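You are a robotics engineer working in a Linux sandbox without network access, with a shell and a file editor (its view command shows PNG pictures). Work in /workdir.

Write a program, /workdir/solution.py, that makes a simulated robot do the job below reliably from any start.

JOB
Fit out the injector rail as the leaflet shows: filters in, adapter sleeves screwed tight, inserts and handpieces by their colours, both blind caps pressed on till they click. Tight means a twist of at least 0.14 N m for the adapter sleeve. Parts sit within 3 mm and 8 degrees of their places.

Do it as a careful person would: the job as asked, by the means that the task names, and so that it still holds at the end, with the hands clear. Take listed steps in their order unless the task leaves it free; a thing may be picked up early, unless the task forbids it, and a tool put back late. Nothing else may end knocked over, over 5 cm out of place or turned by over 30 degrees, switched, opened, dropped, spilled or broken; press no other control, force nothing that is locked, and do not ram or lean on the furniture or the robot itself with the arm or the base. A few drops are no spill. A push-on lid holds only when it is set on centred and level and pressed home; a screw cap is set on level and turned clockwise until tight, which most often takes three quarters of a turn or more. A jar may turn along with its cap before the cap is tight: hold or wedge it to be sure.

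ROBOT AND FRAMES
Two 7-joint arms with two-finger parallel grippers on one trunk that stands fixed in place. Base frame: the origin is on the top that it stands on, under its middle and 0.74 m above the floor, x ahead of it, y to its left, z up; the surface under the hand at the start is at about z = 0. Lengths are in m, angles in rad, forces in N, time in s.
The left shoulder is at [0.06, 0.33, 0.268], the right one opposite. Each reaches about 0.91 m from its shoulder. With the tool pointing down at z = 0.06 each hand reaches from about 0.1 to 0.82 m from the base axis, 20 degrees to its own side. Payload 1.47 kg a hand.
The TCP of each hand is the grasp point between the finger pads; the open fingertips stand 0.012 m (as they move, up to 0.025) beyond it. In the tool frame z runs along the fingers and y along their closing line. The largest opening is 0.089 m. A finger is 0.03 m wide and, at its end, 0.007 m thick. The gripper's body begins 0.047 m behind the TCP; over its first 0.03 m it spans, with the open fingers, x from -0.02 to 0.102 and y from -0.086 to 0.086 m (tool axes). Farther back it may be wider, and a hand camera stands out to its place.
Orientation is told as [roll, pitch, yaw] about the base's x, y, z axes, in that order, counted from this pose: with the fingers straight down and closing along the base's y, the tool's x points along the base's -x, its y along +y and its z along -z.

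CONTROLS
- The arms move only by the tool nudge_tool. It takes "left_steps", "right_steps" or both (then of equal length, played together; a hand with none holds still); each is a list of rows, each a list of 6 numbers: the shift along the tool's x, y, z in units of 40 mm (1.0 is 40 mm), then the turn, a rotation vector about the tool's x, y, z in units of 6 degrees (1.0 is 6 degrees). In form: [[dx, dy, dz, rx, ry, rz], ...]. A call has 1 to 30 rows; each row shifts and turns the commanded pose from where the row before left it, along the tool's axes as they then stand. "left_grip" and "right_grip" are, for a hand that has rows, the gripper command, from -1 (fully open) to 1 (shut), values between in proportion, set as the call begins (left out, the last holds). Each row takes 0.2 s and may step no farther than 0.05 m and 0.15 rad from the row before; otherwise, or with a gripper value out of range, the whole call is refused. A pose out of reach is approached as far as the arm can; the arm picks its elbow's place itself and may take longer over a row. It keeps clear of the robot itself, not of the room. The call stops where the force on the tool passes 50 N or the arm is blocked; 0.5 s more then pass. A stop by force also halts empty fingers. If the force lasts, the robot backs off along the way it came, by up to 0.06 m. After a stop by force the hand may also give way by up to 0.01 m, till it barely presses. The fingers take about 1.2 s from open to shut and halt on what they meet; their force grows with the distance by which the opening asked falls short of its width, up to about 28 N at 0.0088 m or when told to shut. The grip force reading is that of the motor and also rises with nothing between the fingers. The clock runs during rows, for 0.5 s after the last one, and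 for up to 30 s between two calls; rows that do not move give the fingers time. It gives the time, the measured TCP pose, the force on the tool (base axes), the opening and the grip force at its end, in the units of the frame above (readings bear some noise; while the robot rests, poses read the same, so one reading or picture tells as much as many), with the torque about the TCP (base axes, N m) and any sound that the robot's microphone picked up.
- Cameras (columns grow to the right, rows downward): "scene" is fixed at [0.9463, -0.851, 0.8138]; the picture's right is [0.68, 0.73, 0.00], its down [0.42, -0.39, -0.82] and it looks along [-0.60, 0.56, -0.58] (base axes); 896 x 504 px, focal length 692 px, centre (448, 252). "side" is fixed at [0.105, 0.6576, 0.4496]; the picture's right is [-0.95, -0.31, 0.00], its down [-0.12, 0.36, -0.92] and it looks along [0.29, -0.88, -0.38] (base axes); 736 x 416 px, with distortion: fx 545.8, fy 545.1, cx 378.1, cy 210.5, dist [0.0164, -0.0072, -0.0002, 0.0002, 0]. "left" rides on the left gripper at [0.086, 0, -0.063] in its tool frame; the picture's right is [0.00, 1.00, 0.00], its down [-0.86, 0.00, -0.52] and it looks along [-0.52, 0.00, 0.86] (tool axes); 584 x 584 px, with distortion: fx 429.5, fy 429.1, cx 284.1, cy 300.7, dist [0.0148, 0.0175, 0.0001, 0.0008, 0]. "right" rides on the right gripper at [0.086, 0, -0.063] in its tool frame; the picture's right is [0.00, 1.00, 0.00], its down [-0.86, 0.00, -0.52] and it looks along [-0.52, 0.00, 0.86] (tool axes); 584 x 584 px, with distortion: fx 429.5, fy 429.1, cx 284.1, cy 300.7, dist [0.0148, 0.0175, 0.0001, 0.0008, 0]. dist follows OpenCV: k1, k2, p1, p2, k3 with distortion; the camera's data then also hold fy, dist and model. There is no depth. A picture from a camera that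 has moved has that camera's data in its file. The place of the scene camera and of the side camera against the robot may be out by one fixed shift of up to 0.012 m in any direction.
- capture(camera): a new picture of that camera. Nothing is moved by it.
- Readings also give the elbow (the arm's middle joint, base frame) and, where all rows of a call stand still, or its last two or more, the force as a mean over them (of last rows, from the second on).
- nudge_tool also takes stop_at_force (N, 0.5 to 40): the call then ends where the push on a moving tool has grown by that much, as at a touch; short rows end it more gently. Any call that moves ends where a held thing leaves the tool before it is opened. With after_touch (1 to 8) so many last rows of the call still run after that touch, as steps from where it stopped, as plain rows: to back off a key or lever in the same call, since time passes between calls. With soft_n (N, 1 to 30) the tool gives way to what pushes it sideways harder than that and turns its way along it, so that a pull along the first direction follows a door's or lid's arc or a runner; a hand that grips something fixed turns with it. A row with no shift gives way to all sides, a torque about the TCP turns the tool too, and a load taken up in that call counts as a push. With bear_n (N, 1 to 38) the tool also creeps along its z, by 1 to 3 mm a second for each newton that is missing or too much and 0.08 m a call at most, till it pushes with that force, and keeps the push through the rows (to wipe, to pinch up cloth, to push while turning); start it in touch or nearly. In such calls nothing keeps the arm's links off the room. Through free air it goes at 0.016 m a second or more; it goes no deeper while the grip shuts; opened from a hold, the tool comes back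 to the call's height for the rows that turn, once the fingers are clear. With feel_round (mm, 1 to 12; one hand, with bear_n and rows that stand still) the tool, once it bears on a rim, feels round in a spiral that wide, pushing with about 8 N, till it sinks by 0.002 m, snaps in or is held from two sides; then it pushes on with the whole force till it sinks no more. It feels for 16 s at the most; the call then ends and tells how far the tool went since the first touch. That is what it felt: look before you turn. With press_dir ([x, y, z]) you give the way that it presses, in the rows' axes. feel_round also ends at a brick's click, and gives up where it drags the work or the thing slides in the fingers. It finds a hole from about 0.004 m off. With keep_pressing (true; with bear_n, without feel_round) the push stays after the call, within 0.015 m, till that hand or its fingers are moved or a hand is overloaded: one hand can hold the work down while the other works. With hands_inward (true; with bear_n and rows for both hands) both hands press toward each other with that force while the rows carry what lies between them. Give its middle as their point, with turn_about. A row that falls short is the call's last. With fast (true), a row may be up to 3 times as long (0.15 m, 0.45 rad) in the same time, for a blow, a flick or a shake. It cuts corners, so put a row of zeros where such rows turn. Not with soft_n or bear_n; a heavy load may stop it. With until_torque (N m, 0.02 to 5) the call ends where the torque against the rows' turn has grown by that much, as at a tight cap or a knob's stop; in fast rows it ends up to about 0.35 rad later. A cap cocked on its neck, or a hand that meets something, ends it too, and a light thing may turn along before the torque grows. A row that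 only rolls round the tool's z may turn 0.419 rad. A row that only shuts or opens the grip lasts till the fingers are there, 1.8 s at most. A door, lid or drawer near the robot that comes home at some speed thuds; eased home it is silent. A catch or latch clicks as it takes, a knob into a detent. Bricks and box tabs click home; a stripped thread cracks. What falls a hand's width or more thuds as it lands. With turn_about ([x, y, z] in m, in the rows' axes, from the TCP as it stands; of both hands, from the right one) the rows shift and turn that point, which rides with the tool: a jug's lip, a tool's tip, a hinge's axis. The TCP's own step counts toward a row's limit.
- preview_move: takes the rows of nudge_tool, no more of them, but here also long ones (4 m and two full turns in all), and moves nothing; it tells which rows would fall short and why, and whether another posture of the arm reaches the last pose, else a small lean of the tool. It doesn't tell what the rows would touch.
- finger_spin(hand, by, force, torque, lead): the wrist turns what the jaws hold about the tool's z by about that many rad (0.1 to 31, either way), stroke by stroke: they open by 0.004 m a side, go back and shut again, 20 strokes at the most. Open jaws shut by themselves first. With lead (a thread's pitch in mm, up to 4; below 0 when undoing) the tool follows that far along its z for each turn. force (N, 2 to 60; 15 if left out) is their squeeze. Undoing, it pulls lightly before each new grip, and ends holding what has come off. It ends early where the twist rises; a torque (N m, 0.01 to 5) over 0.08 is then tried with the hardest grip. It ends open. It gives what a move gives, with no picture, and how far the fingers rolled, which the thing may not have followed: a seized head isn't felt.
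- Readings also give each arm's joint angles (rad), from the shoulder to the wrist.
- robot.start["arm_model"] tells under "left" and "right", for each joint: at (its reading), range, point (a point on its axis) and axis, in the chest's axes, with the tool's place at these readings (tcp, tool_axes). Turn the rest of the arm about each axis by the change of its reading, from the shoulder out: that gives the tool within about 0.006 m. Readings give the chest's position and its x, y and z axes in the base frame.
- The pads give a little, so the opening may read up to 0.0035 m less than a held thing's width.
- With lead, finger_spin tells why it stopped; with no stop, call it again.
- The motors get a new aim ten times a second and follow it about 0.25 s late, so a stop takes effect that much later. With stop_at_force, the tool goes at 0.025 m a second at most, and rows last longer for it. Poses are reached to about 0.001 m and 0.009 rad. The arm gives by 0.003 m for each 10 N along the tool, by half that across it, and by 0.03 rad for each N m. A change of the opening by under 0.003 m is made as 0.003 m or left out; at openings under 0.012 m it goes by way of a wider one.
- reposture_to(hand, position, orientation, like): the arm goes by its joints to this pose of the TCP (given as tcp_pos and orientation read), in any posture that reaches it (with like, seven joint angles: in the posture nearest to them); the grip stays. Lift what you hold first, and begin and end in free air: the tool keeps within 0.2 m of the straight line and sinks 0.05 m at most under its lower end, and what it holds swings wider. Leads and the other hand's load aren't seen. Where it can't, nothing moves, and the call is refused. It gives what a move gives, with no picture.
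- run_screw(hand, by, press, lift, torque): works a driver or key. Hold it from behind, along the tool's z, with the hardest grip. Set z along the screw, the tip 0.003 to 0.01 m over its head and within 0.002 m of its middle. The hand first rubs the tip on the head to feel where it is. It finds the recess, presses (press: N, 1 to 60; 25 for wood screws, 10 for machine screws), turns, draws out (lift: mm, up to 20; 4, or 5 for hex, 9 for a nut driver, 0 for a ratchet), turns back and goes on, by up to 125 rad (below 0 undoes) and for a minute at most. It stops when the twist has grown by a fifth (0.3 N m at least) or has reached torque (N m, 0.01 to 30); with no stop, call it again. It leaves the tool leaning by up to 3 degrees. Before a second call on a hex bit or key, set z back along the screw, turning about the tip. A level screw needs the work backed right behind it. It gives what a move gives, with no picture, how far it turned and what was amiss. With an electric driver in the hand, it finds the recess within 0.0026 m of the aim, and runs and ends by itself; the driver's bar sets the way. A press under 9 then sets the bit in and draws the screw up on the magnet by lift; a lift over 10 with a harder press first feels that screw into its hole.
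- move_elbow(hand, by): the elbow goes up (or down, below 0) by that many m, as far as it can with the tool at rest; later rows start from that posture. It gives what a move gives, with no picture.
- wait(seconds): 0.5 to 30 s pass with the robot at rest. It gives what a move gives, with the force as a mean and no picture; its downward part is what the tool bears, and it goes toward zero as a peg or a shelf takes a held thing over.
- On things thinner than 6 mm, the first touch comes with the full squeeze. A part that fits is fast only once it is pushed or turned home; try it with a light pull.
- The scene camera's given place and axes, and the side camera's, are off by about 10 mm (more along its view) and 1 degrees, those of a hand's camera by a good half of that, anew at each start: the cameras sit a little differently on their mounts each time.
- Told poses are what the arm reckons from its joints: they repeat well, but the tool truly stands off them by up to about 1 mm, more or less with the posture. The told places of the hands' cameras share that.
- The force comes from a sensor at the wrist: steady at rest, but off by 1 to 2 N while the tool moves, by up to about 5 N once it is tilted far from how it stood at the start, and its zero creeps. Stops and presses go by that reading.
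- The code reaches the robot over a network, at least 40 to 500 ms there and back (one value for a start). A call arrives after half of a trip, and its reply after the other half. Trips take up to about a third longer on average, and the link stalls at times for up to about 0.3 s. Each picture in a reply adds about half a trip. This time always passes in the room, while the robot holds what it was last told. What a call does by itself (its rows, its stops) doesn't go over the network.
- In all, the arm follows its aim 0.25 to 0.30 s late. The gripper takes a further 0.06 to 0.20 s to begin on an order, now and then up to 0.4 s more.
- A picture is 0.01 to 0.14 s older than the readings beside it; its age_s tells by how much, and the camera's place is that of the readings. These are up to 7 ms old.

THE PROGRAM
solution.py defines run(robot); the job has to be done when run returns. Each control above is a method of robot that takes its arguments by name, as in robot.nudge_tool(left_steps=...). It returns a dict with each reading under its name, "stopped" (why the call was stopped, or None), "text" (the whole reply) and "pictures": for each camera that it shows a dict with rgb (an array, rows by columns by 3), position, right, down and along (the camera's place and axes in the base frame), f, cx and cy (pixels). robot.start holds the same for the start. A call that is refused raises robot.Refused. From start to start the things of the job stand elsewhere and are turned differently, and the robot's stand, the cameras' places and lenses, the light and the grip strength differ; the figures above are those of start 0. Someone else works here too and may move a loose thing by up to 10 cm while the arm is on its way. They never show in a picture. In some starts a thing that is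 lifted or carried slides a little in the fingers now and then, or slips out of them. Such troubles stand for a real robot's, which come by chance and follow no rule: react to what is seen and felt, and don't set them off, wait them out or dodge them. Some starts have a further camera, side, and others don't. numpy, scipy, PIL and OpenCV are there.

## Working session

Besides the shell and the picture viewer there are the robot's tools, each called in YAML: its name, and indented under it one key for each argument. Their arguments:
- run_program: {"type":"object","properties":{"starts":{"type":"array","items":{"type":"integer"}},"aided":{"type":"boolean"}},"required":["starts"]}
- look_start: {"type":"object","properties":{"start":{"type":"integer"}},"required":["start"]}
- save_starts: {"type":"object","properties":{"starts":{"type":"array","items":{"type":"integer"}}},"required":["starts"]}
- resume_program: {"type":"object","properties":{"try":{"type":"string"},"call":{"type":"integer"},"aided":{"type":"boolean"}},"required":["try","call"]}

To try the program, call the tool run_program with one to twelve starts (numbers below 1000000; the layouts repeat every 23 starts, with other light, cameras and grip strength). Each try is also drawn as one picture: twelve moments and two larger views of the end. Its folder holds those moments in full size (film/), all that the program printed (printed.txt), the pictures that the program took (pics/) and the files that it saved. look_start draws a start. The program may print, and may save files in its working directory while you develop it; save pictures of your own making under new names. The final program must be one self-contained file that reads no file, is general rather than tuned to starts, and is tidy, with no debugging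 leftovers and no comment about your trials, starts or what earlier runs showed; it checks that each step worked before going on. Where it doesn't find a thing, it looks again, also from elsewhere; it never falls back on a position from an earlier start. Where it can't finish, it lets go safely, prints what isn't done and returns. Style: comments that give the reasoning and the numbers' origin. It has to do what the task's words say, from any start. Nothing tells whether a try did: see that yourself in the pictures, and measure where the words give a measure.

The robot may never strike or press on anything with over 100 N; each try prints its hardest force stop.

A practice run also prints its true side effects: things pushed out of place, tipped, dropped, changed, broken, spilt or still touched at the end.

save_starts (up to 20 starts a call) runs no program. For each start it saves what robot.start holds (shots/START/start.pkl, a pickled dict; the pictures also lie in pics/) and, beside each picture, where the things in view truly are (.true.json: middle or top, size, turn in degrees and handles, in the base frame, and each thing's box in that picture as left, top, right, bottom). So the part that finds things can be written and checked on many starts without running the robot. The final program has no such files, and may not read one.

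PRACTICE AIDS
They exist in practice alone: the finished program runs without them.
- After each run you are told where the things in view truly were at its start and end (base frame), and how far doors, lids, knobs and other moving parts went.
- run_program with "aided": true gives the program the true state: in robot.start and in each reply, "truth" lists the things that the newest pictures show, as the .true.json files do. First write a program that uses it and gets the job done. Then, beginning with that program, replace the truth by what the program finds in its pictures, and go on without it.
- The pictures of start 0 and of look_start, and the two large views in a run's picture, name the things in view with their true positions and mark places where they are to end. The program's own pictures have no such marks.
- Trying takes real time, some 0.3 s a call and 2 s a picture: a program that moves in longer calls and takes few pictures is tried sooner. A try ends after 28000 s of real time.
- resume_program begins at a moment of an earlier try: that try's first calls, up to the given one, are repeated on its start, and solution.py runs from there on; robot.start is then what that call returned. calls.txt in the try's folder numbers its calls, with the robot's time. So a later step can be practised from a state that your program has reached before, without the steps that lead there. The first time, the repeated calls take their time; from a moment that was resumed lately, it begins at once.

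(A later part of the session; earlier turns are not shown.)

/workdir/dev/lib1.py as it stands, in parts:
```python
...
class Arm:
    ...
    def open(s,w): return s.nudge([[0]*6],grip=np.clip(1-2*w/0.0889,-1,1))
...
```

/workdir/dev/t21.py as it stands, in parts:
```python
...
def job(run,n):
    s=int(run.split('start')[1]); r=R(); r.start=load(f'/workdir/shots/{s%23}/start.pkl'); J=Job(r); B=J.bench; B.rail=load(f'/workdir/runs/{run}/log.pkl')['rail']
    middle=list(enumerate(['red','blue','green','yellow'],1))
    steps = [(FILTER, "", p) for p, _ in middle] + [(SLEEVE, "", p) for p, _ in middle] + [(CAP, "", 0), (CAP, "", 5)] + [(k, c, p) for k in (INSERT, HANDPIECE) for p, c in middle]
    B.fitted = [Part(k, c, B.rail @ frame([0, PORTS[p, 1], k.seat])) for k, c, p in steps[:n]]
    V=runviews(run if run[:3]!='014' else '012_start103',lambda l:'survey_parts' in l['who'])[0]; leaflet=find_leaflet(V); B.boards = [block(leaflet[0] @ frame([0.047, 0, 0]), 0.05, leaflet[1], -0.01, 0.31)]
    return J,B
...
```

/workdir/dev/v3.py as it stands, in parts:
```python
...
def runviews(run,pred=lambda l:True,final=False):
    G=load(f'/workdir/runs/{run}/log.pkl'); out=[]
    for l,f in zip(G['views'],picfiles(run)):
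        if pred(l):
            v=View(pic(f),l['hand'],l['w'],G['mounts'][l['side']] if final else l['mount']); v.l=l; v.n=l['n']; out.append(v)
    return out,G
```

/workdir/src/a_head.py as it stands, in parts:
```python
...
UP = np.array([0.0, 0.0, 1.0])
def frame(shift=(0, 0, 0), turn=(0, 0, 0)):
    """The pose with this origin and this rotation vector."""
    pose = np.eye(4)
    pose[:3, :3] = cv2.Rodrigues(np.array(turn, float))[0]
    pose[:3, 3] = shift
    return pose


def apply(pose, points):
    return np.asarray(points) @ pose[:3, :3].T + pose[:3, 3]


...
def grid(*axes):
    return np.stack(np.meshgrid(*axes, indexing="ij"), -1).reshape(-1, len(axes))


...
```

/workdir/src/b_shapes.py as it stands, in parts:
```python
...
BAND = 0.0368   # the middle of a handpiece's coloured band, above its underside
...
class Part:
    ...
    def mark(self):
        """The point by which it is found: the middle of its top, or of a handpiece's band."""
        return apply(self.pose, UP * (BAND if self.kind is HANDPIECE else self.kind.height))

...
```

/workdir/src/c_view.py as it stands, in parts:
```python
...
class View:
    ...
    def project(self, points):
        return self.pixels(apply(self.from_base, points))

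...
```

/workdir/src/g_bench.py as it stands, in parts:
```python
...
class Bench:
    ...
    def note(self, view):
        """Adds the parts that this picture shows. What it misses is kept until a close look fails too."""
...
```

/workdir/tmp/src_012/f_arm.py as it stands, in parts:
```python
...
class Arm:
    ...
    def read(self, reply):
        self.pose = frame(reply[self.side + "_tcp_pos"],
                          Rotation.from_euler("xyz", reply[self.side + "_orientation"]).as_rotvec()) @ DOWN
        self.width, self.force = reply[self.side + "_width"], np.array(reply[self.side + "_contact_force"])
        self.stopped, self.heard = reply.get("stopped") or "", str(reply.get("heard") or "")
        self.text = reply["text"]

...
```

```bash
cd /workdir && cat src/h_job.py; cat dev/tail.py
```

```text
# ---------------------------------------------------------------------------------------------
# The job
# ---------------------------------------------------------------------------------------------

YAWS = np.radians(np.arange(0, 360, 10))
PITCHES = np.radians([0, -10, 10, -18, 18, -26, -34, -42])   # the hand leans only where it can't get there upright
HOVER = 0.055   # from this high over its seat, a held part no longer hides the seat from the camera


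def turned_by(yaws, other):
    return abs((yaws - other + np.pi) % (2 * np.pi) - np.pi)


class Job:
    def __init__(self, robot):
        self.robot = robot
        self.arms = [Arm(robot, "left"), Arm(robot, "right")]
        self.arm = None     # the arm that is at work; the other one is parked
        self.bench = Bench(self.arms)
        self.ports = {}     # for each arm, where its own joints and camera put the ports
        self.colours = None

    def bring(self, arm, pose):
        """Takes an empty hand to a pose high above the bench."""
        if self.arm not in (None, arm):
            self.arm.park()
        self.arm = arm
        arm.rise()
        arm.reposture(pose)

    # ---- Looking round ----

    def look_from(self, spot, pitch, yaw=None):
        """A picture from 0.42 above this spot, by the arm and the turn of the wrist that come easiest."""
        options = []
        for arm in self.arms:
            poses = [tool_pose([*spot[:2], 0.42], turn, pitch) @ frame(-CAMERA[:3, 3]) for turn in YAWS]
            points = np.array([apply(pose, hand_points(WIDEST)) for pose in poses])
            leeway = np.where(clearance(points, self.bench.robot) > 0.03, arm.leeway(poses), -1)
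            costs = (0 if yaw is None else turned_by(YAWS, yaw)) + 0.6 * (arm is not self.arm) - np.minimum(leeway, 0.6)
            options += [(cost, arm, pose) for cost, pose, left in zip(costs, poses, leeway) if left > 0.1]
        for _, arm, pose in sorted(options, key=lambda option: option[0])[:12:4]:
            try:
                self.bring(arm, pose)
                return arm.look()
            except Setback:
                continue
        return None

    def calibrate(self, arm, rail):
        """Four pictures from over the rail's middle, each at another opening and a quarter turn on."""
        middle, views = rail[:3, 3], []
        azimuth, _ = arm.bearing(rail)
        self.bring(arm, tool_pose(middle + UP * TRAVEL, azimuth + np.pi / 4))
        for quarter, width in enumerate((WIDEST, 0.065, 0.045, 0.03)):
            arm.open_to(width)
            arm.reposture(tool_pose(middle + UP * 0.19, azimuth + np.pi / 4 + quarter * np.pi / 2))
            views.append(arm.look())
        arm.mount, rail = mount_and_rail(views, mount_from_fingers(views), rail)
        for view in views:
            view.set_mount(arm.mount)
        arm.open_to(WIDEST)
        return rail, views

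    def survey_rail(self):
        """Finds the rail, calibrates both cameras over it and reads its labels."""
        for spot in grid([0.26, 0.4, 0.15], [-0.2, 0.0, -0.1, 0.1, -0.3, 0.25]):
            view = self.look_from(spot, 0.35, np.pi / 2)
            rail = view and find_rail(view)
            if rail is None:
                continue
            try:
                rails, views = {}, []
                for arm in sorted(self.arms, key=lambda arm: arm is not self.arm):
                    rails[arm], seen = self.calibrate(arm, rail)
                    rail, views = rails[arm], views + seen
            except Setback:
                continue
            for side in (np.eye(4), frame(turn=UP * np.pi)):
                self.colours = read_labels(views, rail @ side)
                if self.colours:
                    self.bench.rail = rail @ side
                    self.ports = {arm: apply(rails[arm] @ side, PORTS) for arm in self.arms}
                    return
        raise Setback("the rail with its four coloured labels was not found")

    def survey_parts(self):
        """Slanting pictures along the rail show the parts, the handpieces' bands and the leaflet behind them."""
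        bench, rail = self.bench, self.bench.rail
        stations = np.linspace(-0.3, 0.3, 5) * np.sign((rail[:3, 3] - self.arm.base) @ rail[:3, 1])
        views = [self.look_from(apply(rail, [-0.1, y, 0]), 0.17, yaw_of(rail)) for y in stations]
        views = [view for view in views if view]
        leaflet = find_leaflet(views)
        if leaflet:
            bench.boards = [block(leaflet[0] @ frame([0.047, 0, 0]), 0.05, leaflet[1], -0.01, 0.31)]
        for view in views:
            bench.note(view)
        bench.add_holders()

    def find(self, kind, colour):
        """A waiting part of this sort. If none is known, it looks from more places, and from other sides."""
        spots = [apply(self.bench.rail, [x, y, 0]) for x in (-0.08, 0.14, -0.3) for y in (-0.26, 0.26, 0, -0.48, 0.48)]
        for spot in spots:
            if self.bench.waiting(kind, colour):
                break
            view = self.look_from(spot, 0.3, yaw_of(self.bench.rail))
            if view:
                self.bench.note(view)
        return self.bench.waiting(kind, colour)

    # ---- Planning ----

    def costs(self, arm, poses, width, ways, but=()):
        """How awkward each of these tool poses is, and inf where it won't do.

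        ways(pose) gives the poses on the way to it, the highest last. Less than 12 mm between the hand and
        anything else costs, and so does a joint within 0.4 rad of its stop.
        """
        paths = np.array([[pose, *ways(pose)] for pose in poses])
        leeway = np.minimum(arm.leeway(paths[:, 0]), arm.leeway(paths[:, -1]))
        costs, able = np.full(len(poses), np.inf), leeway > 0.02
        if able.any():
            points = np.array([np.vstack([apply(pose, hand_points(width)) for pose in path]) for path in paths[able]])
            room = clearance(points, self.bench.blocks(paths[0, 0, :3, 3], but))
            cost = np.maximum(0.012 - room, 0) / 0.004 + np.maximum(0.4 - leeway[able], 0)
            costs[able] = np.where((room > 0.0005) & (points[..., 2].min(1) > 0.001), cost, np.inf)
        return costs

    def taking_costs(self, arm, part, grips):
        def ways(grip):
            lifted = raised(grip, part.kind.sunk + 0.005)
            return [backed(lifted, back) for back in (0.0, 0.04, 0.09, 0.15)] + [backed_to(grip, TRAVEL)]

        costs = self.costs(arm, grips, part.kind.opening, ways, [part])
        if part.kind is HANDPIECE:
            # Its head has to point roughly along the pads, or it meets the finger links.
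            askew = np.arcsin(abs(np.array(grips)[:, :3, 1] @ part.pose[:3, 0]))
            costs = np.where(askew < np.radians(35), costs + 2 * askew, np.inf)
        return costs

    def plan(self, parts, port, failed):
        """The best way to bring one of these parts to the port: (arm, part, grip pose, yaw at the port)."""
        kind, best = parts[0].kind, (np.inf, None)
        for pitch in PITCHES:
            if best[0] < 4 * abs(pitch) + 0.3:
                break
            for arm in self.arms:
                seat = np.r_[self.ports[arm][port, :2], kind.seat]
                giving = self.costs(arm, [grip_pose(kind, seat, yaw, pitch) for yaw in YAWS], kind.opening,
                                    lambda pose: [raised(pose, 0.04), raised(pose, kind.mouth - kind.seat + HOVER)],
                                    self.on_port(port))
                for part in parts if np.isfinite(giving).any() else []:
                    grips = [grip_pose(kind, part.pos, yaw, pitch) for yaw in YAWS]
                    taking = self.taking_costs(arm, part, grips)
                    for other, grip in failed:
                        if other is arm and apart(grip[:3, 3], part.pos) < 0.03:
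                            taking += [3 * np.exp(-(norm(turn_between(grip, new)) / 0.5) ** 2) for new in grips]
                    turn = turned_by(YAWS[:, None], YAWS)
                    # A handpiece keeps its heading, as on the leaflet; the other parts are round.
                    total = taking[:, None] + giving + np.where(turn > 0.01, np.inf if kind is HANDPIECE else 0.1 * turn, 0)
                    i, j = np.unravel_index(total.argmin(), total.shape)
                    cost = total[i, j] + 4 * abs(pitch) + 0.25 * (arm is not self.arm)
                    if cost < best[0]:
                        best = cost, (arm, part, grips[i], YAWS[j])
        return best[1]

    def on_port(self, port):
        return [part for part in self.bench.fitted if apart(part.pos, apply(self.bench.rail, PORTS[port])) < 0.01]

    # ---- One part from the bench to the rail ----

    def pick(self, arm, part, grip):
        """Takes the part and lifts it free; gives its pose in the tool frame."""
        kind, bench = part.kind, self.bench
        self.bring(arm, backed_to(grip, TRAVEL))
        bench.note(arm.look())
        part = next((now for now in bench.waiting(kind, part.colour) if apart(now.pos, part.pos) < 0.006), None)
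        if part is None:
            raise Setback("it is not where it was")
        if not np.isfinite(self.taking_costs(arm, part, [grip])[0]):
            raise Setback("something has been moved into the way")
        arm.open_to(kind.opening)
        above = kind.height - kind.reach + 0.025
        arm.go(backed(grip, above / -grip[2, 2]))
        seen = locate(arm.look(), part, 0.008)
        bench.loose = [other for other in bench.loose if other is not part] + [seen] * (seen is not None)
        if seen is None:
            raise Setback("it is not where it was")
        grip = grip_pose(kind, seen.pos, yaw_of(grip), np.arcsin(grip[2, 0]))
        if arm.feel(backed(grip, above - 0.015), grip) and norm((arm.pose - grip)[:3, 3]) > 0.002:
            raise Setback("the fingers met something on the way down")
        held = inv(arm.pose) @ seen.pose
        held[1, 3] = 0    # the pads centre it
        arm.open_to(kind.hold)
        if not self.holding(arm, kind):
            raise Setback("the fingers did not close on it")
        bench.loose.remove(seen)
        arm.go(raised(grip, kind.sunk + 0.005), step=0.015)
        return held

    @staticmethod
    def holding(arm, kind):
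        """The pads give by up to 3.5 mm, and the handpieces taper at the grip."""
        return kind.hold > 0 or -0.005 < arm.width - 2 * kind.radius < 0.002

    def carry(self, arm, kind, held, goal):
        """Round the column to the goal, as low as is safe, so that a part that slips has little way to fall."""
        body, blocks = np.vstack([hand_points(2 * kind.radius), held_points(kind, held)]), self.bench.blocks()
        ways = []
        for z in np.arange(goal[2, 3], TRAVEL + 0.04, 0.03):
            start = backed_to(arm.aim, z)
            way = [start] + arm.arc(start, raised(goal, start[2, 3] - goal[2, 3]))
            if arm.leeway(way).min() > 0:
                ways.append((clearance(np.vstack([apply(pose, body) for pose in way[1:]]), blocks), way))
                if ways[-1][0] > 0.02:
                    break
        if not ways:
            raise Setback("there is no way to carry it over")
        arm.go(*max(ways, key=lambda way: way[0])[1], goal)

    def seat_seen(self, arm, view, kind, port):
        """Corrects this arm's idea of the port by what lies right under the held part."""
        expected = self.ports[arm][port]
        below = self.on_port(port)
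        if not below:
            middle = port_near(view, expected, 0.003)
        else:
            top = below[-1]
            seen = locate(view, Part(top.kind, top.colour, frame([*expected[:2], top.kind.seat])), 0.003)
            # A filter has play in its port and shows its middle poorly.
            middle = seen.pos if seen and top.kind is not FILTER and apart(seen.pos, expected) < 0.003 else None
        if middle is not None:
            self.ports[arm][port, :2] = middle[:2]
        return np.r_[self.ports[arm][port, :2], kind.seat]

    def set_in(self, arm, part, held, port):
        """Lowers the held part until it rests in or on its seat."""
        kind = part.kind
        for attempt in range(4):
            view = arm.look()
            if not self.holding(arm, kind):
                raise Setback("it has slipped out of the fingers")
            see_held(view, Part(kind, part.colour, view.hand @ held))
            seat = self.seat_seen(arm, view, kind, port)
            upright = arm.aim @ held
            lean = np.cross(upright[:3, 2], UP)
            upright = frame(turn=lean) @ upright
            upright[:3, 3] = seat
            goal = upright @ inv(held)
            arm.go(raised(goal, kind.mouth - kind.seat + 0.012), step=0.015)
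            arm.feel(raised(goal, -0.004))
            gap = (arm.pose @ held)[2, 3] - kind.seat
            if gap > kind.slack and attempt > 0:
                arm.press(8, feel_round=4)
                gap = (arm.pose @ held)[2, 3] - kind.seat
            if gap < kind.slack:
                return gap
            arm.move(raised(goal, kind.mouth - kind.seat + HOVER))
        raise Setback("it does not go in")

    def let_go(self, arm, kind):
        """Opens the hand and goes straight up until the fingertips are 0.04 over the part."""
        arm.open_to(kind.opening)
        arm.move(raised(arm.aim, kind.height - kind.reach + 0.04), step=0.02)
        arm.aim = arm.pose

    def screw(self, arm, port):
        arm.open_to(SLEEVE.opening)
        arm.go(grip_pose(SLEEVE, np.r_[self.ports[arm][port, :2], SLEEVE.seat + 0.004], yaw_of(arm.aim)))
        arm.open_to(0)
        arm.press(6)
        for _ in range(3):
            arm.read(self.robot.finger_spin(hand=arm.side, by=13.0, force=15, torque=0.22, lead=1.5))
            arm.aim = arm.pose
            if "torque asked" in arm.text:
                return
        raise Setback("it does not tighten")

    def press_home(self, arm, kind, port, force):
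        """Presses on the part's top with the shut fingertips; gives how far the top then stands above its place."""
        top = np.r_[self.ports[arm][port, :2], kind.seat + kind.height]
        pose = backed(tool_pose(top, yaw_of(arm.aim)), tip_depth(0))
        arm.open_to(0)
        arm.go(raised(pose, 0.02), step=0.015)
        arm.feel(raised(pose, -0.004))
        arm.press(force)
        heard = arm.heard
        arm.move(raised(pose, 0.015), step=0.015)
        arm.feel(raised(pose, -0.004))
        gap = arm.pose[2, 3] - pose[2, 3]
        arm.move(raised(pose, 0.05))
        arm.open_to(kind.opening)
        return gap, heard

    def check(self, arm, part, port):
        return locate(arm.look(), Part(part.kind, part.colour, frame([*self.ports[arm][port, :2], part.kind.seat])), 0.004)

    def fit(self, kind, colour, port):
        """Brings one part to the port and makes it fast; whether that was done."""
        failed = []
        for _ in range(6):
            parts = self.find(kind, colour)
            plan = parts and self.plan(parts, port, failed)
            if not plan:
                return False
            arm, part, grip, yaw = plan
            try:
                held = self.pick(arm, part, grip)
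                hover = np.r_[self.ports[arm][port, :2], kind.mouth + HOVER]
                goal = frame(turn=UP * (yaw - yaw_of(grip))) @ grip
                goal[:3, 3] += hover - (goal @ held)[:3, 3]
                self.carry(arm, kind, held, goal)
                self.set_in(arm, part, held, port)
                if kind is SLEEVE:
                    self.screw(arm, port)
                elif kind in (FILTER, HANDPIECE):
                    arm.press(5 if kind is FILTER else 12)
                self.let_go(arm, kind)
                if kind in (CAP, INSERT):
                    self.press_home(arm, kind, port, 38 if kind is CAP else 15)
                self.check(arm, part, port)
                self.bench.fitted.append(Part(kind, colour, self.bench.rail @ frame([0, PORTS[port, 1], kind.seat])))
                return True
            except Setback as setback:
                print(f"{part}: {setback}")
                failed.append((arm, grip))
                arm.open_to(kind.opening)
        return False

    def work(self):
        for arm in self.arms[::-1]:
            arm.move(raised(arm.aim, max(0.0, 0.36 - arm.aim[2, 3])))
            arm.park()
        self.survey_rail()
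        self.survey_parts()
        middle = list(enumerate(self.colours, start=1))
        steps = [(FILTER, "", port) for port, _ in middle] + [(SLEEVE, "", port) for port, _ in middle]
        steps += [(CAP, "", 0), (CAP, "", 5)]
        steps += [(kind, colour, port) for kind in (INSERT, HANDPIECE) for port, colour in middle]
        for step in steps:
            if not self.fit(*step):
                print("not done:", step[1], step[0].name, step[2])
        self.arm.park()


def run(robot):
    Job(robot).work()


# ================= development logging (not part of the final program) =================
import sys as _sys, pickle as _pickle, time as _time, traceback as _tb
np.set_printoptions(precision=4, suppress=True, linewidth=200)
_run, _LOG = run, []
_out = None
def log(*a): print(*a, file=_out, flush=True)
class _Proxy:
    def __init__(s, r): s._r = r; s.n = 0; s.start = r.start; s.Refused = r.Refused; s.clock = 0
    def __getattr__(s, name):
        f = getattr(s._r, name)
        def call(**k):
            s.n += 1
            who = '/'.join(x.name for x in _tb.extract_stack()[-6:-1] if x.name not in ('nudge', 'move', 'wrapped', 'run', '<module>'))
            try: d = f(**k)
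            except s.Refused as e:
                log(s.n, name, who, 'REFUSED', e); raise
            if name in ('capture', 'preview_move'): return d
            side = k.get('hand') or ('left' if 'left_steps' in k else 'right')
            opts = {a: (round(b, 2) if isinstance(b, float) else b) for a, b in k.items() if a not in ('hand', 'position', 'orientation', 'like', 'press_dir') and not a.endswith('steps')}
            s.clock = d['clock']
            log(s.n, f"{d['clock']:.0f}s", side[0], who[-40:], opts or '', np.array(d[side + '_tcp_pos']), 'w', d[side + '_width'], d[side + '_grip_force'], 'F', np.array(d[side + '_contact_force']),
                'q7', round(d[side + '_joint angles'][6], 1), (d.get('stopped') or '')[:150], d.get('heard') or '', *[f'{x}={d[x]}' for x in ('fingers rolled', 'strokes') if x in d])
            return d
        return call
_look = Arm.look
def _look2(self):
    v = _look(self); v.n = self.robot.n
    _LOG.append(dict(n=v.n, side=self.side, hand=v.hand, w=v.width, mount=self.mount, aim=self.aim, who=[x.name for x in _tb.extract_stack()[-4:-1]]))
    log(v.n, '  look', self.side[0], 'pose-aim', np.round((self.pose - self.aim)[:3, 3] * 1e3, 1), np.round(turn_between(self.aim, self.pose) * 1e3, 0))
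    return v
Arm.look = _look2
def _fmt(x):
    if isinstance(x, Part): return f'<{x} {x.pos} {x.score:.2f}>'
    if isinstance(x, np.ndarray) and x.shape == (4, 4): return f'{x[:3, 3]}r{np.round(cv2.Rodrigues(x[:3, :3].copy())[0].ravel(), 3)}'
    if isinstance(x, (list, tuple)): return '(' + ' '.join(map(_fmt, x)) + ')'
    if isinstance(x, View): return 'view'
    if isinstance(x, Kind): return x.name
    if isinstance(x, Arm): return x.side
    if isinstance(x, float): return f'{x:.4f}'
    return '' if isinstance(x, (Job, Bench)) else str(x)
def _wrap(owner, name, args=True):
    f = getattr(owner, name, None) if owner else globals().get(name)
    if f is None: return
    def wrapped(*a, **k):
        inner = any(x.name == 'find_parts' for x in _tb.extract_stack()[-3:])
        t = _time.process_time()
        try: r = f(*a, **k)
        except Setback as e:
            log('    ', name, 'SETBACK', e); raise
        if not inner: log('    ', name, _fmt(a) if args else '', '->', _fmt(r), f'{_time.process_time() - t:.1f}s')
        return r
    if owner: setattr(owner, name, wrapped)
    else: globals()[name] = wrapped
for _n in ('find_rail', 'mount_and_rail', 'read_labels', 'find_leaflet'): _wrap(None, _n, False)
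for _n in ('locate', 'see_held'): _wrap(None, _n)
for _n in ('plan', 'fit', 'seat_seen', 'pick', 'set_in', 'screw', 'press_home', 'check', 'carry'): _wrap(Job, _n)
_init = Job.__init__
def _init2(self, robot):
    global _job
    _init(self, robot); _job = self
Job.__init__ = _init2
def run(robot):
    global _out
    _out = open('out.txt', 'w')
    try: _run(_Proxy(robot))
    except Exception: log(_tb.format_exc()); print(_tb.format_exc()[-600:])
    log('loose', _fmt(_job.bench.loose))
    _pickle.dump(dict(views=_LOG, rail=_job.bench.rail, mounts={a.side: a.mount for a in _job.arms}), open('log.pkl', 'wb'))
```

```bash
cd /workdir && cat dev/v3.py dev/t21.py dev/t17.py dev/resume.py tmp/b2.py dev/pics.py dev/ov.py dev/cut.sh; ls runs
```

```text
import sys,glob,json; sys.path.insert(0,'/workdir')
for f in sorted(glob.glob('/workdir/src/[a-y]_*.py')): exec(compile(open(f).read(),f,'exec'))
import pickle,time
from tools_mont import mont
np.set_printoptions(precision=4, suppress=True, linewidth=170)
def load(p): return pickle.load(open(p,'rb'))
def show(s,pts=(),scale=1,col=(0,0,255),im=None):
    if im is None: im=cv2.resize(np.clip(s.rgb[...,::-1]*150,0,255).astype(np.uint8),None,fx=scale,fy=scale,interpolation=cv2.INTER_CUBIC)
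    for p in pts:
        if np.all(np.abs(p)<2000): cv2.circle(im,(int((p[0]+.5)*scale*16-8),int((p[1]+.5)*scale*16-8)),12,col,-1,cv2.LINE_AA,4)
    return im
def crop(v,part,txt='',n=200):
    p,t=part_outline(part.kind,apply(inv(part.pose),v.pos)); u=v.project(apply(part.pose,p)); sc=n/max(np.ptp(u,axis=0).max()*1.8,40)
    im=cv2.getRectSubPix(show(v,u,sc),(n,n),tuple(map(float,(u.min(0)+u.max(0))/2*sc))); cv2.putText(im,txt,(2,12),0,0.4,(0,255,255),1); return im
def views_of(L,side,names=None,mount=CAMERA):
    L=[l for l in L if l['side']==side]; rot=lambda p:Rotation.from_matrix(np.c_[p['right'],p['down'],p['along']]).as_matrix()@CAMERA[:3,:3].T
    off=np.median([rot(l['pic']).T@(l['pic']['position']-l['p']) for l in L],0); out=[]
    for l in L:
        if names and l['name'] not in names: continue
        h=np.eye(4); h[:3,:3]=rot(l['pic']); h[:3,3]=l['pic']['position']-h[:3,:3]@off
        v=View(l['pic'],h,l['w'],mount); v.l=l; out.append(v)
    return out
def truth(s):
    T={}
    for f in glob.glob(f'/workdir/shots/{s%23}/pics/*.true.json'):
        d=json.load(open(f)); d=d if isinstance(d,list) else d.get('things',d)
        for t in d: T[t['name'],tuple(t['centre'])]=1
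    return list(T)
def picfiles(run): return sorted([f[:-4] for f in glob.glob(f'/workdir/runs/{run}/pics/*.png') if not f.split('/')[-1].startswith('000')],key=lambda f:int(f.split('/')[-1].split('_')[0]))
def pic(f):
    d=json.load(open(f+'.json')); d['rgb']=cv2.imread(f+'.png')[...,::-1]; return d
def runviews(run,pred=lambda l:True,final=False):
    G=load(f'/workdir/runs/{run}/log.pkl'); out=[]
    for l,f in zip(G['views'],picfiles(run)):
        if pred(l):
            v=View(pic(f),l['hand'],l['w'],G['mounts'][l['side']] if final else l['mount']); v.l=l; v.n=l['n']; out.append(v)
    return out,G
from v3 import *
import warnings; warnings.simplefilter('ignore')
class R: pass
def job(run,n):
    s=int(run.split('start')[1]); r=R(); r.start=load(f'/workdir/shots/{s%23}/start.pkl'); J=Job(r); B=J.bench; B.rail=load(f'/workdir/runs/{run}/log.pkl')['rail']
    middle=list(enumerate(['red','blue','green','yellow'],1))
    steps = [(FILTER, "", p) for p, _ in middle] + [(SLEEVE, "", p) for p, _ in middle] + [(CAP, "", 0), (CAP, "", 5)] + [(k, c, p) for k in (INSERT, HANDPIECE) for p, c in middle]
    B.fitted = [Part(k, c, B.rail @ frame([0, PORTS[p, 1], k.seat])) for k, c, p in steps[:n]]
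    V=runviews(run if run[:3]!='014' else '012_start103',lambda l:'survey_parts' in l['who'])[0]; leaflet=find_leaflet(V); B.boards = [block(leaflet[0] @ frame([0.047, 0, 0]), 0.05, leaflet[1], -0.01, 0.31)]
    return J,B
def fmt(p): return f"{p.colour[:1]}{p.kind.name[0].upper()}{'~%.0f'%np.degrees(np.arctan2(p.pose[1,2],p.pose[0,2])) if p.lying else '@%.0f'%(p.pos[2]*1e3)}({p.mark[0]*1e3:.0f},{p.mark[1]*1e3:.0f}){p.score:.2f}"
if __name__=='__main__':
  for run,n,lo,hi in (('014_start103',14,49,60),('012_start104',15,420,438),('012_start106',16,405,420),('012_start102',17,500,516)):
    J,B=job(run,n)
    for v in runviews(run,lambda l:lo<=l['n']<=hi)[0]:
        B.loose=[]; t=time.time(); B.note(v)
        if B.loose: print(run[9:],v.n,f'{time.time()-t:.1f}s',' '.join(map(fmt,B.loose)))
from v3 import *
class R: pass
for s in (0,5,8,13,17,22):
    r=R(); r.start=load(f'/workdir/shots/{s}/start.pkl'); J=Job(r); B=J.bench
    V,G=runviews(f'010_start{s}',lambda l:'survey_parts' in l['who']); B.rail=G['rail']; J.ports={a:apply(B.rail,PORTS) for a in J.arms}
    leaflet=find_leaflet(V); B.boards = [block(leaflet[0] @ frame([0.047, 0, 0]), 0.05, leaflet[1], -0.01, 0.31)]
    for v in V: B.note(v)
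    B.add_holders(); print(s,len(B.loose),sorted(f'{p}{p.score:.1f}' for p in B.loose if p.score<0.65))
    middle=list(enumerate(['red','blue','green','yellow'],1))
    steps = [(FILTER, "", port) for port, _ in middle] + [(SLEEVE, "", port) for port, _ in middle]+[(CAP, "", 0), (CAP, "", 5)]+[(kind, colour, port) for kind in (INSERT, HANDPIECE) for port, colour in middle]
    out=[]
    for kind,col,port in steps:
        parts=B.waiting(kind,col); t0=time.time(); plan=parts and J.plan(parts,port,[])
        if not plan: out.append(f'{col}{kind.name} NONE({len(parts)})'); continue
        arm,part,grip,yaw=plan; J.arm=arm; c=J.taking_costs(arm,part,[grip])[0]
        out.append(f"{col[:1]}{kind.name[0].upper()} {arm.side[0]} y{np.degrees(yaw_of(grip)):.0f}/{np.degrees(yaw):.0f} p{np.degrees(np.arcsin(grip[2,0])):.0f} c{c:.1f} {time.time()-t0:.1f}s")
        B.loose.remove(part); B.fitted.append(Part(kind,col,B.rail@frame([0,PORTS[port,1],kind.seat])))
    print('   ',' | '.join(out))
"""resume.py RUN NFITTED body.py : dev solution that restores a job's state from a run's log and runs body(job)."""
import sys,pickle,base64,subprocess,zlib
run,n,body=sys.argv[1],int(sys.argv[2]),open(sys.argv[3]).read()
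G=pickle.load(open(f'/workdir/runs/{run}/log.pkl','rb')); s=int(run.split('start')[1])
st=pickle.load(open(f'/workdir/shots/{s%23}/start.pkl','rb'))
state=dict(rail=G['rail'],mounts=G['mounts'],start={k:st[k] for k in ('arm_model','chest position')},snap=G.get('snaps',{}).get(n))
subprocess.run('/workdir/build.sh',stdout=subprocess.DEVNULL,cwd='/workdir')
open('/workdir/solution.py','a').write(f'''
import base64 as _b64, zlib as _zl
_S = _pickle.loads(_zl.decompress(_b64.b64decode({base64.b64encode(zlib.compress(pickle.dumps(state)))!r})))
{body}
def _run(robot):
    robot.start = {{**_S['start'], **robot.start}}
    if 'left_tcp_pos' not in robot.start: robot.start.update(robot.wait(seconds=0.5))
    J = Job(robot); B = J.bench; B.rail = _S['rail']; J.colours = ['red', 'blue', 'green', 'yellow']
    for a in J.arms: a.mount = _S['mounts'][a.side]; J.ports[a] = apply(B.rail, PORTS)
    J.arm = min(J.arms, key=lambda a: abs(a.pose[1, 3] + 0.1))
    middle = list(enumerate(J.colours, start=1))
    steps = [(FILTER, "", p) for p, _ in middle] + [(SLEEVE, "", p) for p, _ in middle] + [(CAP, "", 0), (CAP, "", 5)] + [(k, c, p) for k in (INSERT, HANDPIECE) for p, c in middle]
    B.fitted = [Part(k, c, B.rail @ frame([0, PORTS[p, 1], k.seat])) for k, c, p in steps[:{n}]]
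    if _S['snap']: _restore(J, _S['snap'])
    body(J, steps[{n}:])
''')
def body(J, steps):
    arm = J.arms[1]; J.arm = arm; B = J.bench
    for col, y, port, share in (('blue', -0.493, 2, 0.85), ('yellow', -0.441, 4, 0.3), ('red', -0.389, 1, 0.55), ('green', -0.337, 3, 0.55)):
        p = Part(HANDPIECE, col, frame([0.385, y, 0.006])); g = grip_pose(HANDPIECE, p.pos, np.radians(170), -0.35)
        J.bring(arm, backed_to(g, TRAVEL)); arm.open_to(0.033); arm.go(backed(g, 0.1))
        s = locate(arm.look(), p, 0.008); g = grip_pose(HANDPIECE, s.pos, np.radians(170), -0.35)
        arm.feel(g); arm.open_to(0); arm.go(raised(g, 0.03)); arm.go(raised(g, 0.14))
        goal = raised(g, 0.14); goal[:2, 3] += apply(B.rail, PORTS[port])[:2] - s.pos[:2]
        way = arm.arc(arm.aim, goal); k = int(share * len(way))
        arm.go(*way[:k]); arm.move(*way[k:k + 2], right_grip=-1.0); log('heard', arm.heard)
    arm.open_to(WIDEST)
    for spot in grid([0.25, 0.38], [-0.4, -0.22, -0.05]):
        J.look_from(spot, 0.45, np.pi)
import sys; sys.path.insert(0,'/workdir/dev')
from v3 import *
# usage: pics.py cols width run:n,n,n run:n-n ...   (call numbers as in out.txt)
ims=[]
for a in sys.argv[3:]:
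    run,ns=a.split(':'); G=load(f'/workdir/runs/{run}/log.pkl')
    for part in ns.split(','):
        lo,hi=(list(map(int,part.split('-')))*2)[:2]
        for l,f in zip(G['views'],picfiles(run)):
            if lo<=l['n']<=hi:
                im=cv2.imread(f+'.png'); cv2.putText(im,f"{run[9:]}:{l['n']} {l['who'][-1]}",(5,25),0,0.9,(0,255,255),2); ims.append(im)
cv2.imwrite('/workdir/tmp/m0.png',mont(ims,int(sys.argv[1]),int(sys.argv[2])))
from v3 import *
import re
# ov.py cols width run:n ... : the picture with the parts that locate was asked for (red: missed, green: found)
K={k.name:k for k in (FILTER,SLEEVE,CAP,INSERT,HANDPIECE)}; ims=[]
for a in sys.argv[3:]:
    run,ns=a.split(':'); ns=list(map(int,ns.split(','))); L=open(f'/workdir/runs/{run}/out.txt').read().split('\n')
    for v in runviews(run,lambda l:l['n'] in ns)[0]:
        i=[k for k,l in enumerate(L) if re.match(f'{v.n} +look',l)][0]; im=show(v)
        for l in L[i+1:]:
            if re.match(r'\d',l): break
            for j,m in enumerate(re.finditer(r'<(?:[a-z]+ )?([a-z]+) \[([^\]]+)\]',l) if 'locate' in l else []):
                p=frame(np.array(m[2].split(),float)); pts,_=part_outline(K[m[1]],apply(inv(p),v.pos))
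                if j or 'None' in l: show(v,v.project(apply(p,pts))[::2],1,(0,255,0) if j else (0,0,255),im)
        cv2.putText(im,f"{run[9:]}:{v.n}",(5,25),0,0.9,(0,255,255),2); ims.append(im)
cv2.imwrite('/workdir/tmp/m0.png',mont(ims,int(sys.argv[1]),int(sys.argv[2])))
#!/bin/bash
# cut.sh run from to : compact view of the log between two call numbers
awk -v a=$2 -v b=$3 '$1 ~ /^[0-9]+$/ {n=$1} n>=a && n<=b' /workdir/runs/$1/out.txt | sed -E 's/ +/ /g; s/\[ /[/g; s/ \]/]/g; s/r\[[^]]*\]//g; s/(fit|work)\///g; s/stop_at_force/saf/' | cut -c1-${4:-230}
003_start0
004_start0
005_start0
006_start0
007_start0
008_start0
009_start1
009_start10
009_start13
009_start15
009_start19
009_start2
009_start22
009_start3
009_start5
009_start7
010_start0
010_start13
010_start17
010_start22
010_start5
010_start8
011_start0
011_start5
012_start101
012_start102
012_start103
012_start104
012_start105
012_start106
012_start107
012_start114
013_start103
014_start103
```

View /workdir/start0/pics/000_scene.png

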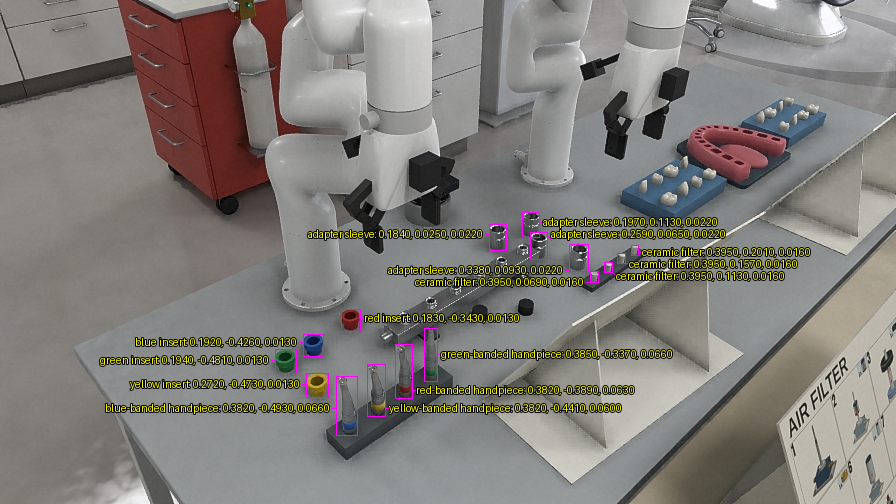

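```bash
cd /workdir/dev && python3 pics.py 3 1500 014_start103:49-60 && ls ../runs/014_start103 ../runs/012_start103
```

```text
../runs/012_start103:
calls.txt
film
film.png
log.pkl
out.txt
pics
printed.txt
solution.py

../runs/014_start103:
calls.txt
film
film.png
log.pkl
out.txt
pics
printed.txt
solution.py
```

View /workdir/tmp/m0.png

```text
read_image /workdir/tmp/m0.png failed: ret.returncode=1, ret.stderr=b'convert: the picture is 4500x3000 pixels; each side may be at most 4096\n'
```

```bash
cd /workdir/dev && python3 pics.py 3 480 014_start103:49-60
```

```text
(no output)
```

View /workdir/tmp/m0.png

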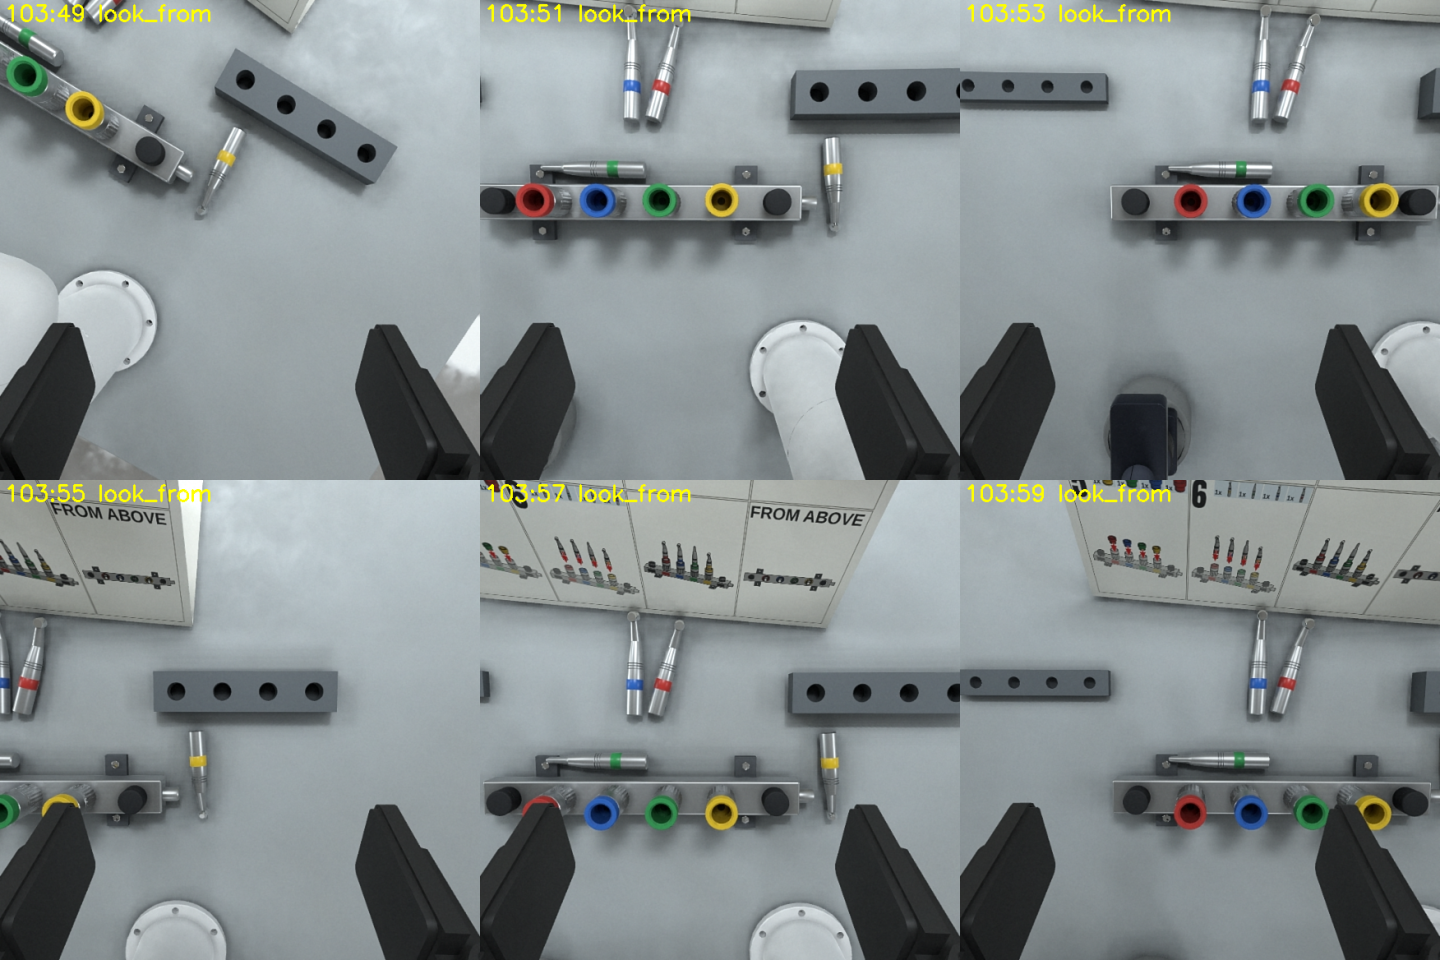

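```bash
cd /workdir/dev && cat > t22.py <<'E'
from t21 import *
# rectified plan pictures of lying handpieces, 0.2 mm per pixel
def plan(v,c,h,z=0.0095,cell=0.00025):
    P=frame([*c,z],UP*np.radians(h)); g=grid(np.arange(-0.022,0.022,cell),np.arange(-0.05,0.1,cell)); pts=apply(P,np.c_[g[:,1],g[:,0],np.zeros(len(g))])
    u=v.project(pts).reshape(len(np.arange(-0.022,0.022,cell)),-1,2).astype(np.float32)
    im=np.clip(cv2.remap(v.rgb,u,None,cv2.INTER_CUBIC)[...,::-1]*150,0,255).astype(np.uint8).copy()
    for k in range(0,14): x=int((k*0.01-BAND+0.05)/cell); cv2.line(im,(x,0),(x,8),(0,255,255),1); cv2.putText(im,str(k*10),(x-8,20),0,0.35,(0,255,255),1)
    return im
if __name__=='__main__':
  J,B=job('014_start103',14); ims=[]
  for v in runviews('014_start103',lambda l:l['n'] in (51,57))[0]:
    B.loose=[]; B.note(v); print(v.n,' '.join(map(fmt,B.loose)))
    for p in sorted(B.loose,key=str):
        if p.lying: ims.append(plan(v,p.mark[:2],dict(blue=-1,red=-17,green=90,yellow=-178)[p.colour]))
  n=len(ims)//2
  cv2.imwrite('/workdir/tmp/m0.png',np.hstack([np.vstack(ims[:n]),np.vstack(ims[n:2*n])]))
E
python3 t22.py
```

```text
51 yH~-175(304,-360)0.55 bH~177(394,-128)0.64 rH~-15(394,-161)0.74
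57 gH~-95(306,-106)0.49 rH~-16(395,-161)0.55 yH~-170(303,-359)0.58 bH~177(394,-129)0.66
```

View /workdir/tmp/m0.png

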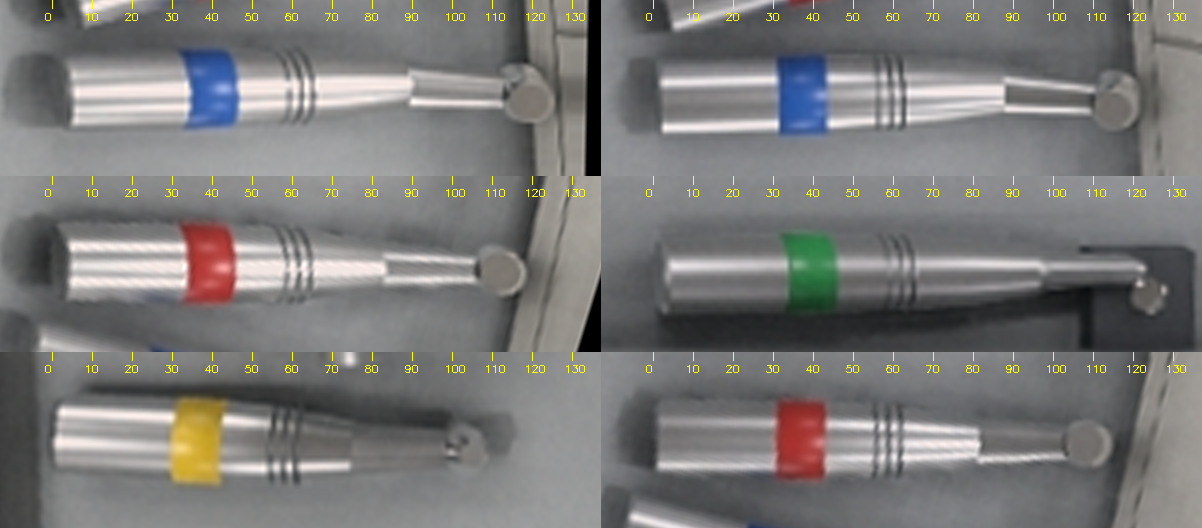

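```bash
cd /workdir && cat > tmp/chk.py <<'E'
import re,glob,collections,numpy as np
R=collections.defaultdict(list); W=collections.defaultdict(list)
for f in sorted(glob.glob('runs/012_*/out.txt')):
    L=open(f).read().split('\n')
    for i,l in enumerate(L):
        if l.strip().startswith('check'):
            m=re.findall(r'<(?:[a-z]+ )?([a-z]+) \[([^\]]+)\] ([\d.]+)>',L[i-1])
            if not m: continue
            if len(m)==1: R[m[0][0]].append(None)
            else: R[m[0][0]].append((np.linalg.norm(np.array(m[0][1].split(),float)-np.array(m[1][1].split(),float))*1e3,float(m[1][2])))
for k,v in R.items():
    g=np.array([x for x in v if x]); print(k,len(v),'missed',sum(x is None for x in v),'off mm',np.percentile(g[:,0],[50,90,100]).round(1),'score',np.percentile(g[:,1],[0,10,50]).round(2))
E
python3 tmp/chk.py; grep -h "pick/open_to" runs/012_start10[135]/out.txt | awk '{for(i=1;i<=NF;i++) if($i=="w") print $6,$(i+1),int($(i+2))}' | sort | uniq -c | sort -k2,2 -k3,3 | awk '$2!~/^0.(2|-0.0)/' | head -70 | column -c 200; dev/cut.sh 012_start102 378 394 200
```

```text
filter 32 missed 1 off mm [0.6 0.9 1.1] score [0.65 0.68 0.77]
sleeve 32 missed 1 off mm [1.  1.3 1.6] score [0.49 0.56 0.63]
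cap 16 missed 0 off mm [0.4 0.9 1.1] score [0.9  0.96 0.99]
insert 30 missed 0 off mm [0.5 0.7 1.3] score [0.94 0.99 1.  ]
handpiece 26 missed 0 off mm [0.6 0.9 4.8] score [0.66 0.84 0.93]
378 1017s r let_go [0.2745 -0.0505 0.2404] w 0.0336 0.0 F [0.3 1.1 0.6] q7 0.6 
379 look r pose-aim [0.2 0.5 -0.1] [1. -2. 1.]
 locate (view <red handpiece [0.2649 -0.0494 0.066] 0.00> 0.0040) -> <red handpiece [0.2651 -0.0489 0.066] 0.93> 0.0s
 check ( right <red handpiece [0.385 -0.3897 0.006] 0.81> 1) -> <red handpiece [0.2651 -0.0489 0.066] 0.93> 0.1s
 fit ( handpiece red 1) -> True 7.8s
 plan ( (<blue handpiece [0.3851 -0.493 0.006] 0.86>) 2 ()) -> (right <blue handpiece [0.3851 -0.493 0.006] 0.86> [0.3892 -0.4945 0.0826] 2.7925) 1.4s
380 1020s r pick/bring/rise [0.3184 -0.0505 0.3301] w 0.0336 0.1 F [-0.3 1.1 0.6] q7 0.6 
381 1022s r pick/bring/reposture [0.4293 -0.511 0.3298] w 0.0336 0.0 F [-0.2 0.8 0.5] q7 -0.1 
382 look r pose-aim [-0.8 -0.4 -0.] [4. -6. 1.]
 locate (view <yellow handpiece [0.3849 -0.4409 0.006] 0.86> 0.0030) -> <yellow handpiece [0.3841 -0.441 0.006] 0.86> 0.0s
 locate (view <blue handpiece [0.3851 -0.493 0.006] 0.86> 0.0030) -> <blue handpiece [0.384 -0.4929 0.006] 0.83> 0.0s
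383 1025s r pick/open_to {'right_grip': 0.26} [0.4299 -0.5096 0.3298] w 0.0336 0.1 F [-0.1 1.2 0.8] q7 -0.1 
384 1026s r pick/go [0.4047 -0.5004 0.1751] w 0.0336 0.0 F [-0.1 1.2 0.9] q7 -0.1 
385 look r pose-aim [0.2 0.1 0.5] [2. -3. 1.]
 locate (view <blue handpiece [0.384 -0.4929 0.006] 0.83> 0.0080) -> <blue handpiece [0.385 -0.493 0.006] 0.88> 0.0s
386 1033s r pick/feel {'saf': 4.0} [0.3889 -0.4949 0.0835] w 0.0336 0.0 F [0.1 1.3 0.8] q7 -0.1 
387 1034s r pick/open_to {'right_grip': 1.0} [0.3891 -0.495 0.0837] w 0.0176 20.7 F [0.1 1.1 1.] q7 -0.1 
388 1035s r pick/go [0.3893 -0.4945 0.1133] w 0.0132 7.4 F [-0.3 1.1 0.7] q7 -0.1 
 pick ( right <blue handpiece [0.3851 -0.493 0.006] 0.86> [0.3892 -0.4945 0.0826]) -> [0.0094 0. 0.077] 1.8s
389 1040s r carry/go [0.2689 -0.1115 0.2219] w 0.0132 20.7 F [0. 0.9 0.3] q7 0.7 
 carry ( right handpiece [0.0094 0. 0.077] [0.269 -0.1112 0.2215]) -> None 0.0s
390 look r pose-aim [0. -0.2 0.9] [1. -2. -0.]
 set_in SETBACK it has slipped out of the fingers
391 1042s r open_to {'right_grip': 0.26} [0.2693 -0.1116 0.222] w 0.0336 0.1 F [0. 0.8 1.] q7 0.7 
392 1043s r look_from/bring/rise [0.2874 -0.1186 0.3306] w 0.0336 0.1 F [0.2 0.6 0.6] q7 0.7 
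393 1046s r find/look_from/bring/reposture [0.2336 -0.3587 0.3342] w 0.0336 0.1 F [0. 0.9 1.2] q7 2.1 
394 look r pose-aim [0. -0.1 -0.1] [-2. -1. -0.]
 locate (view <yellow handpiece [0.3841 -0.441 0.006] 0.86> 0.0030) -> <yellow handpiece [0.3851 -0.4403 0.006] 0.93> 0.0sbash: column: command not found
```

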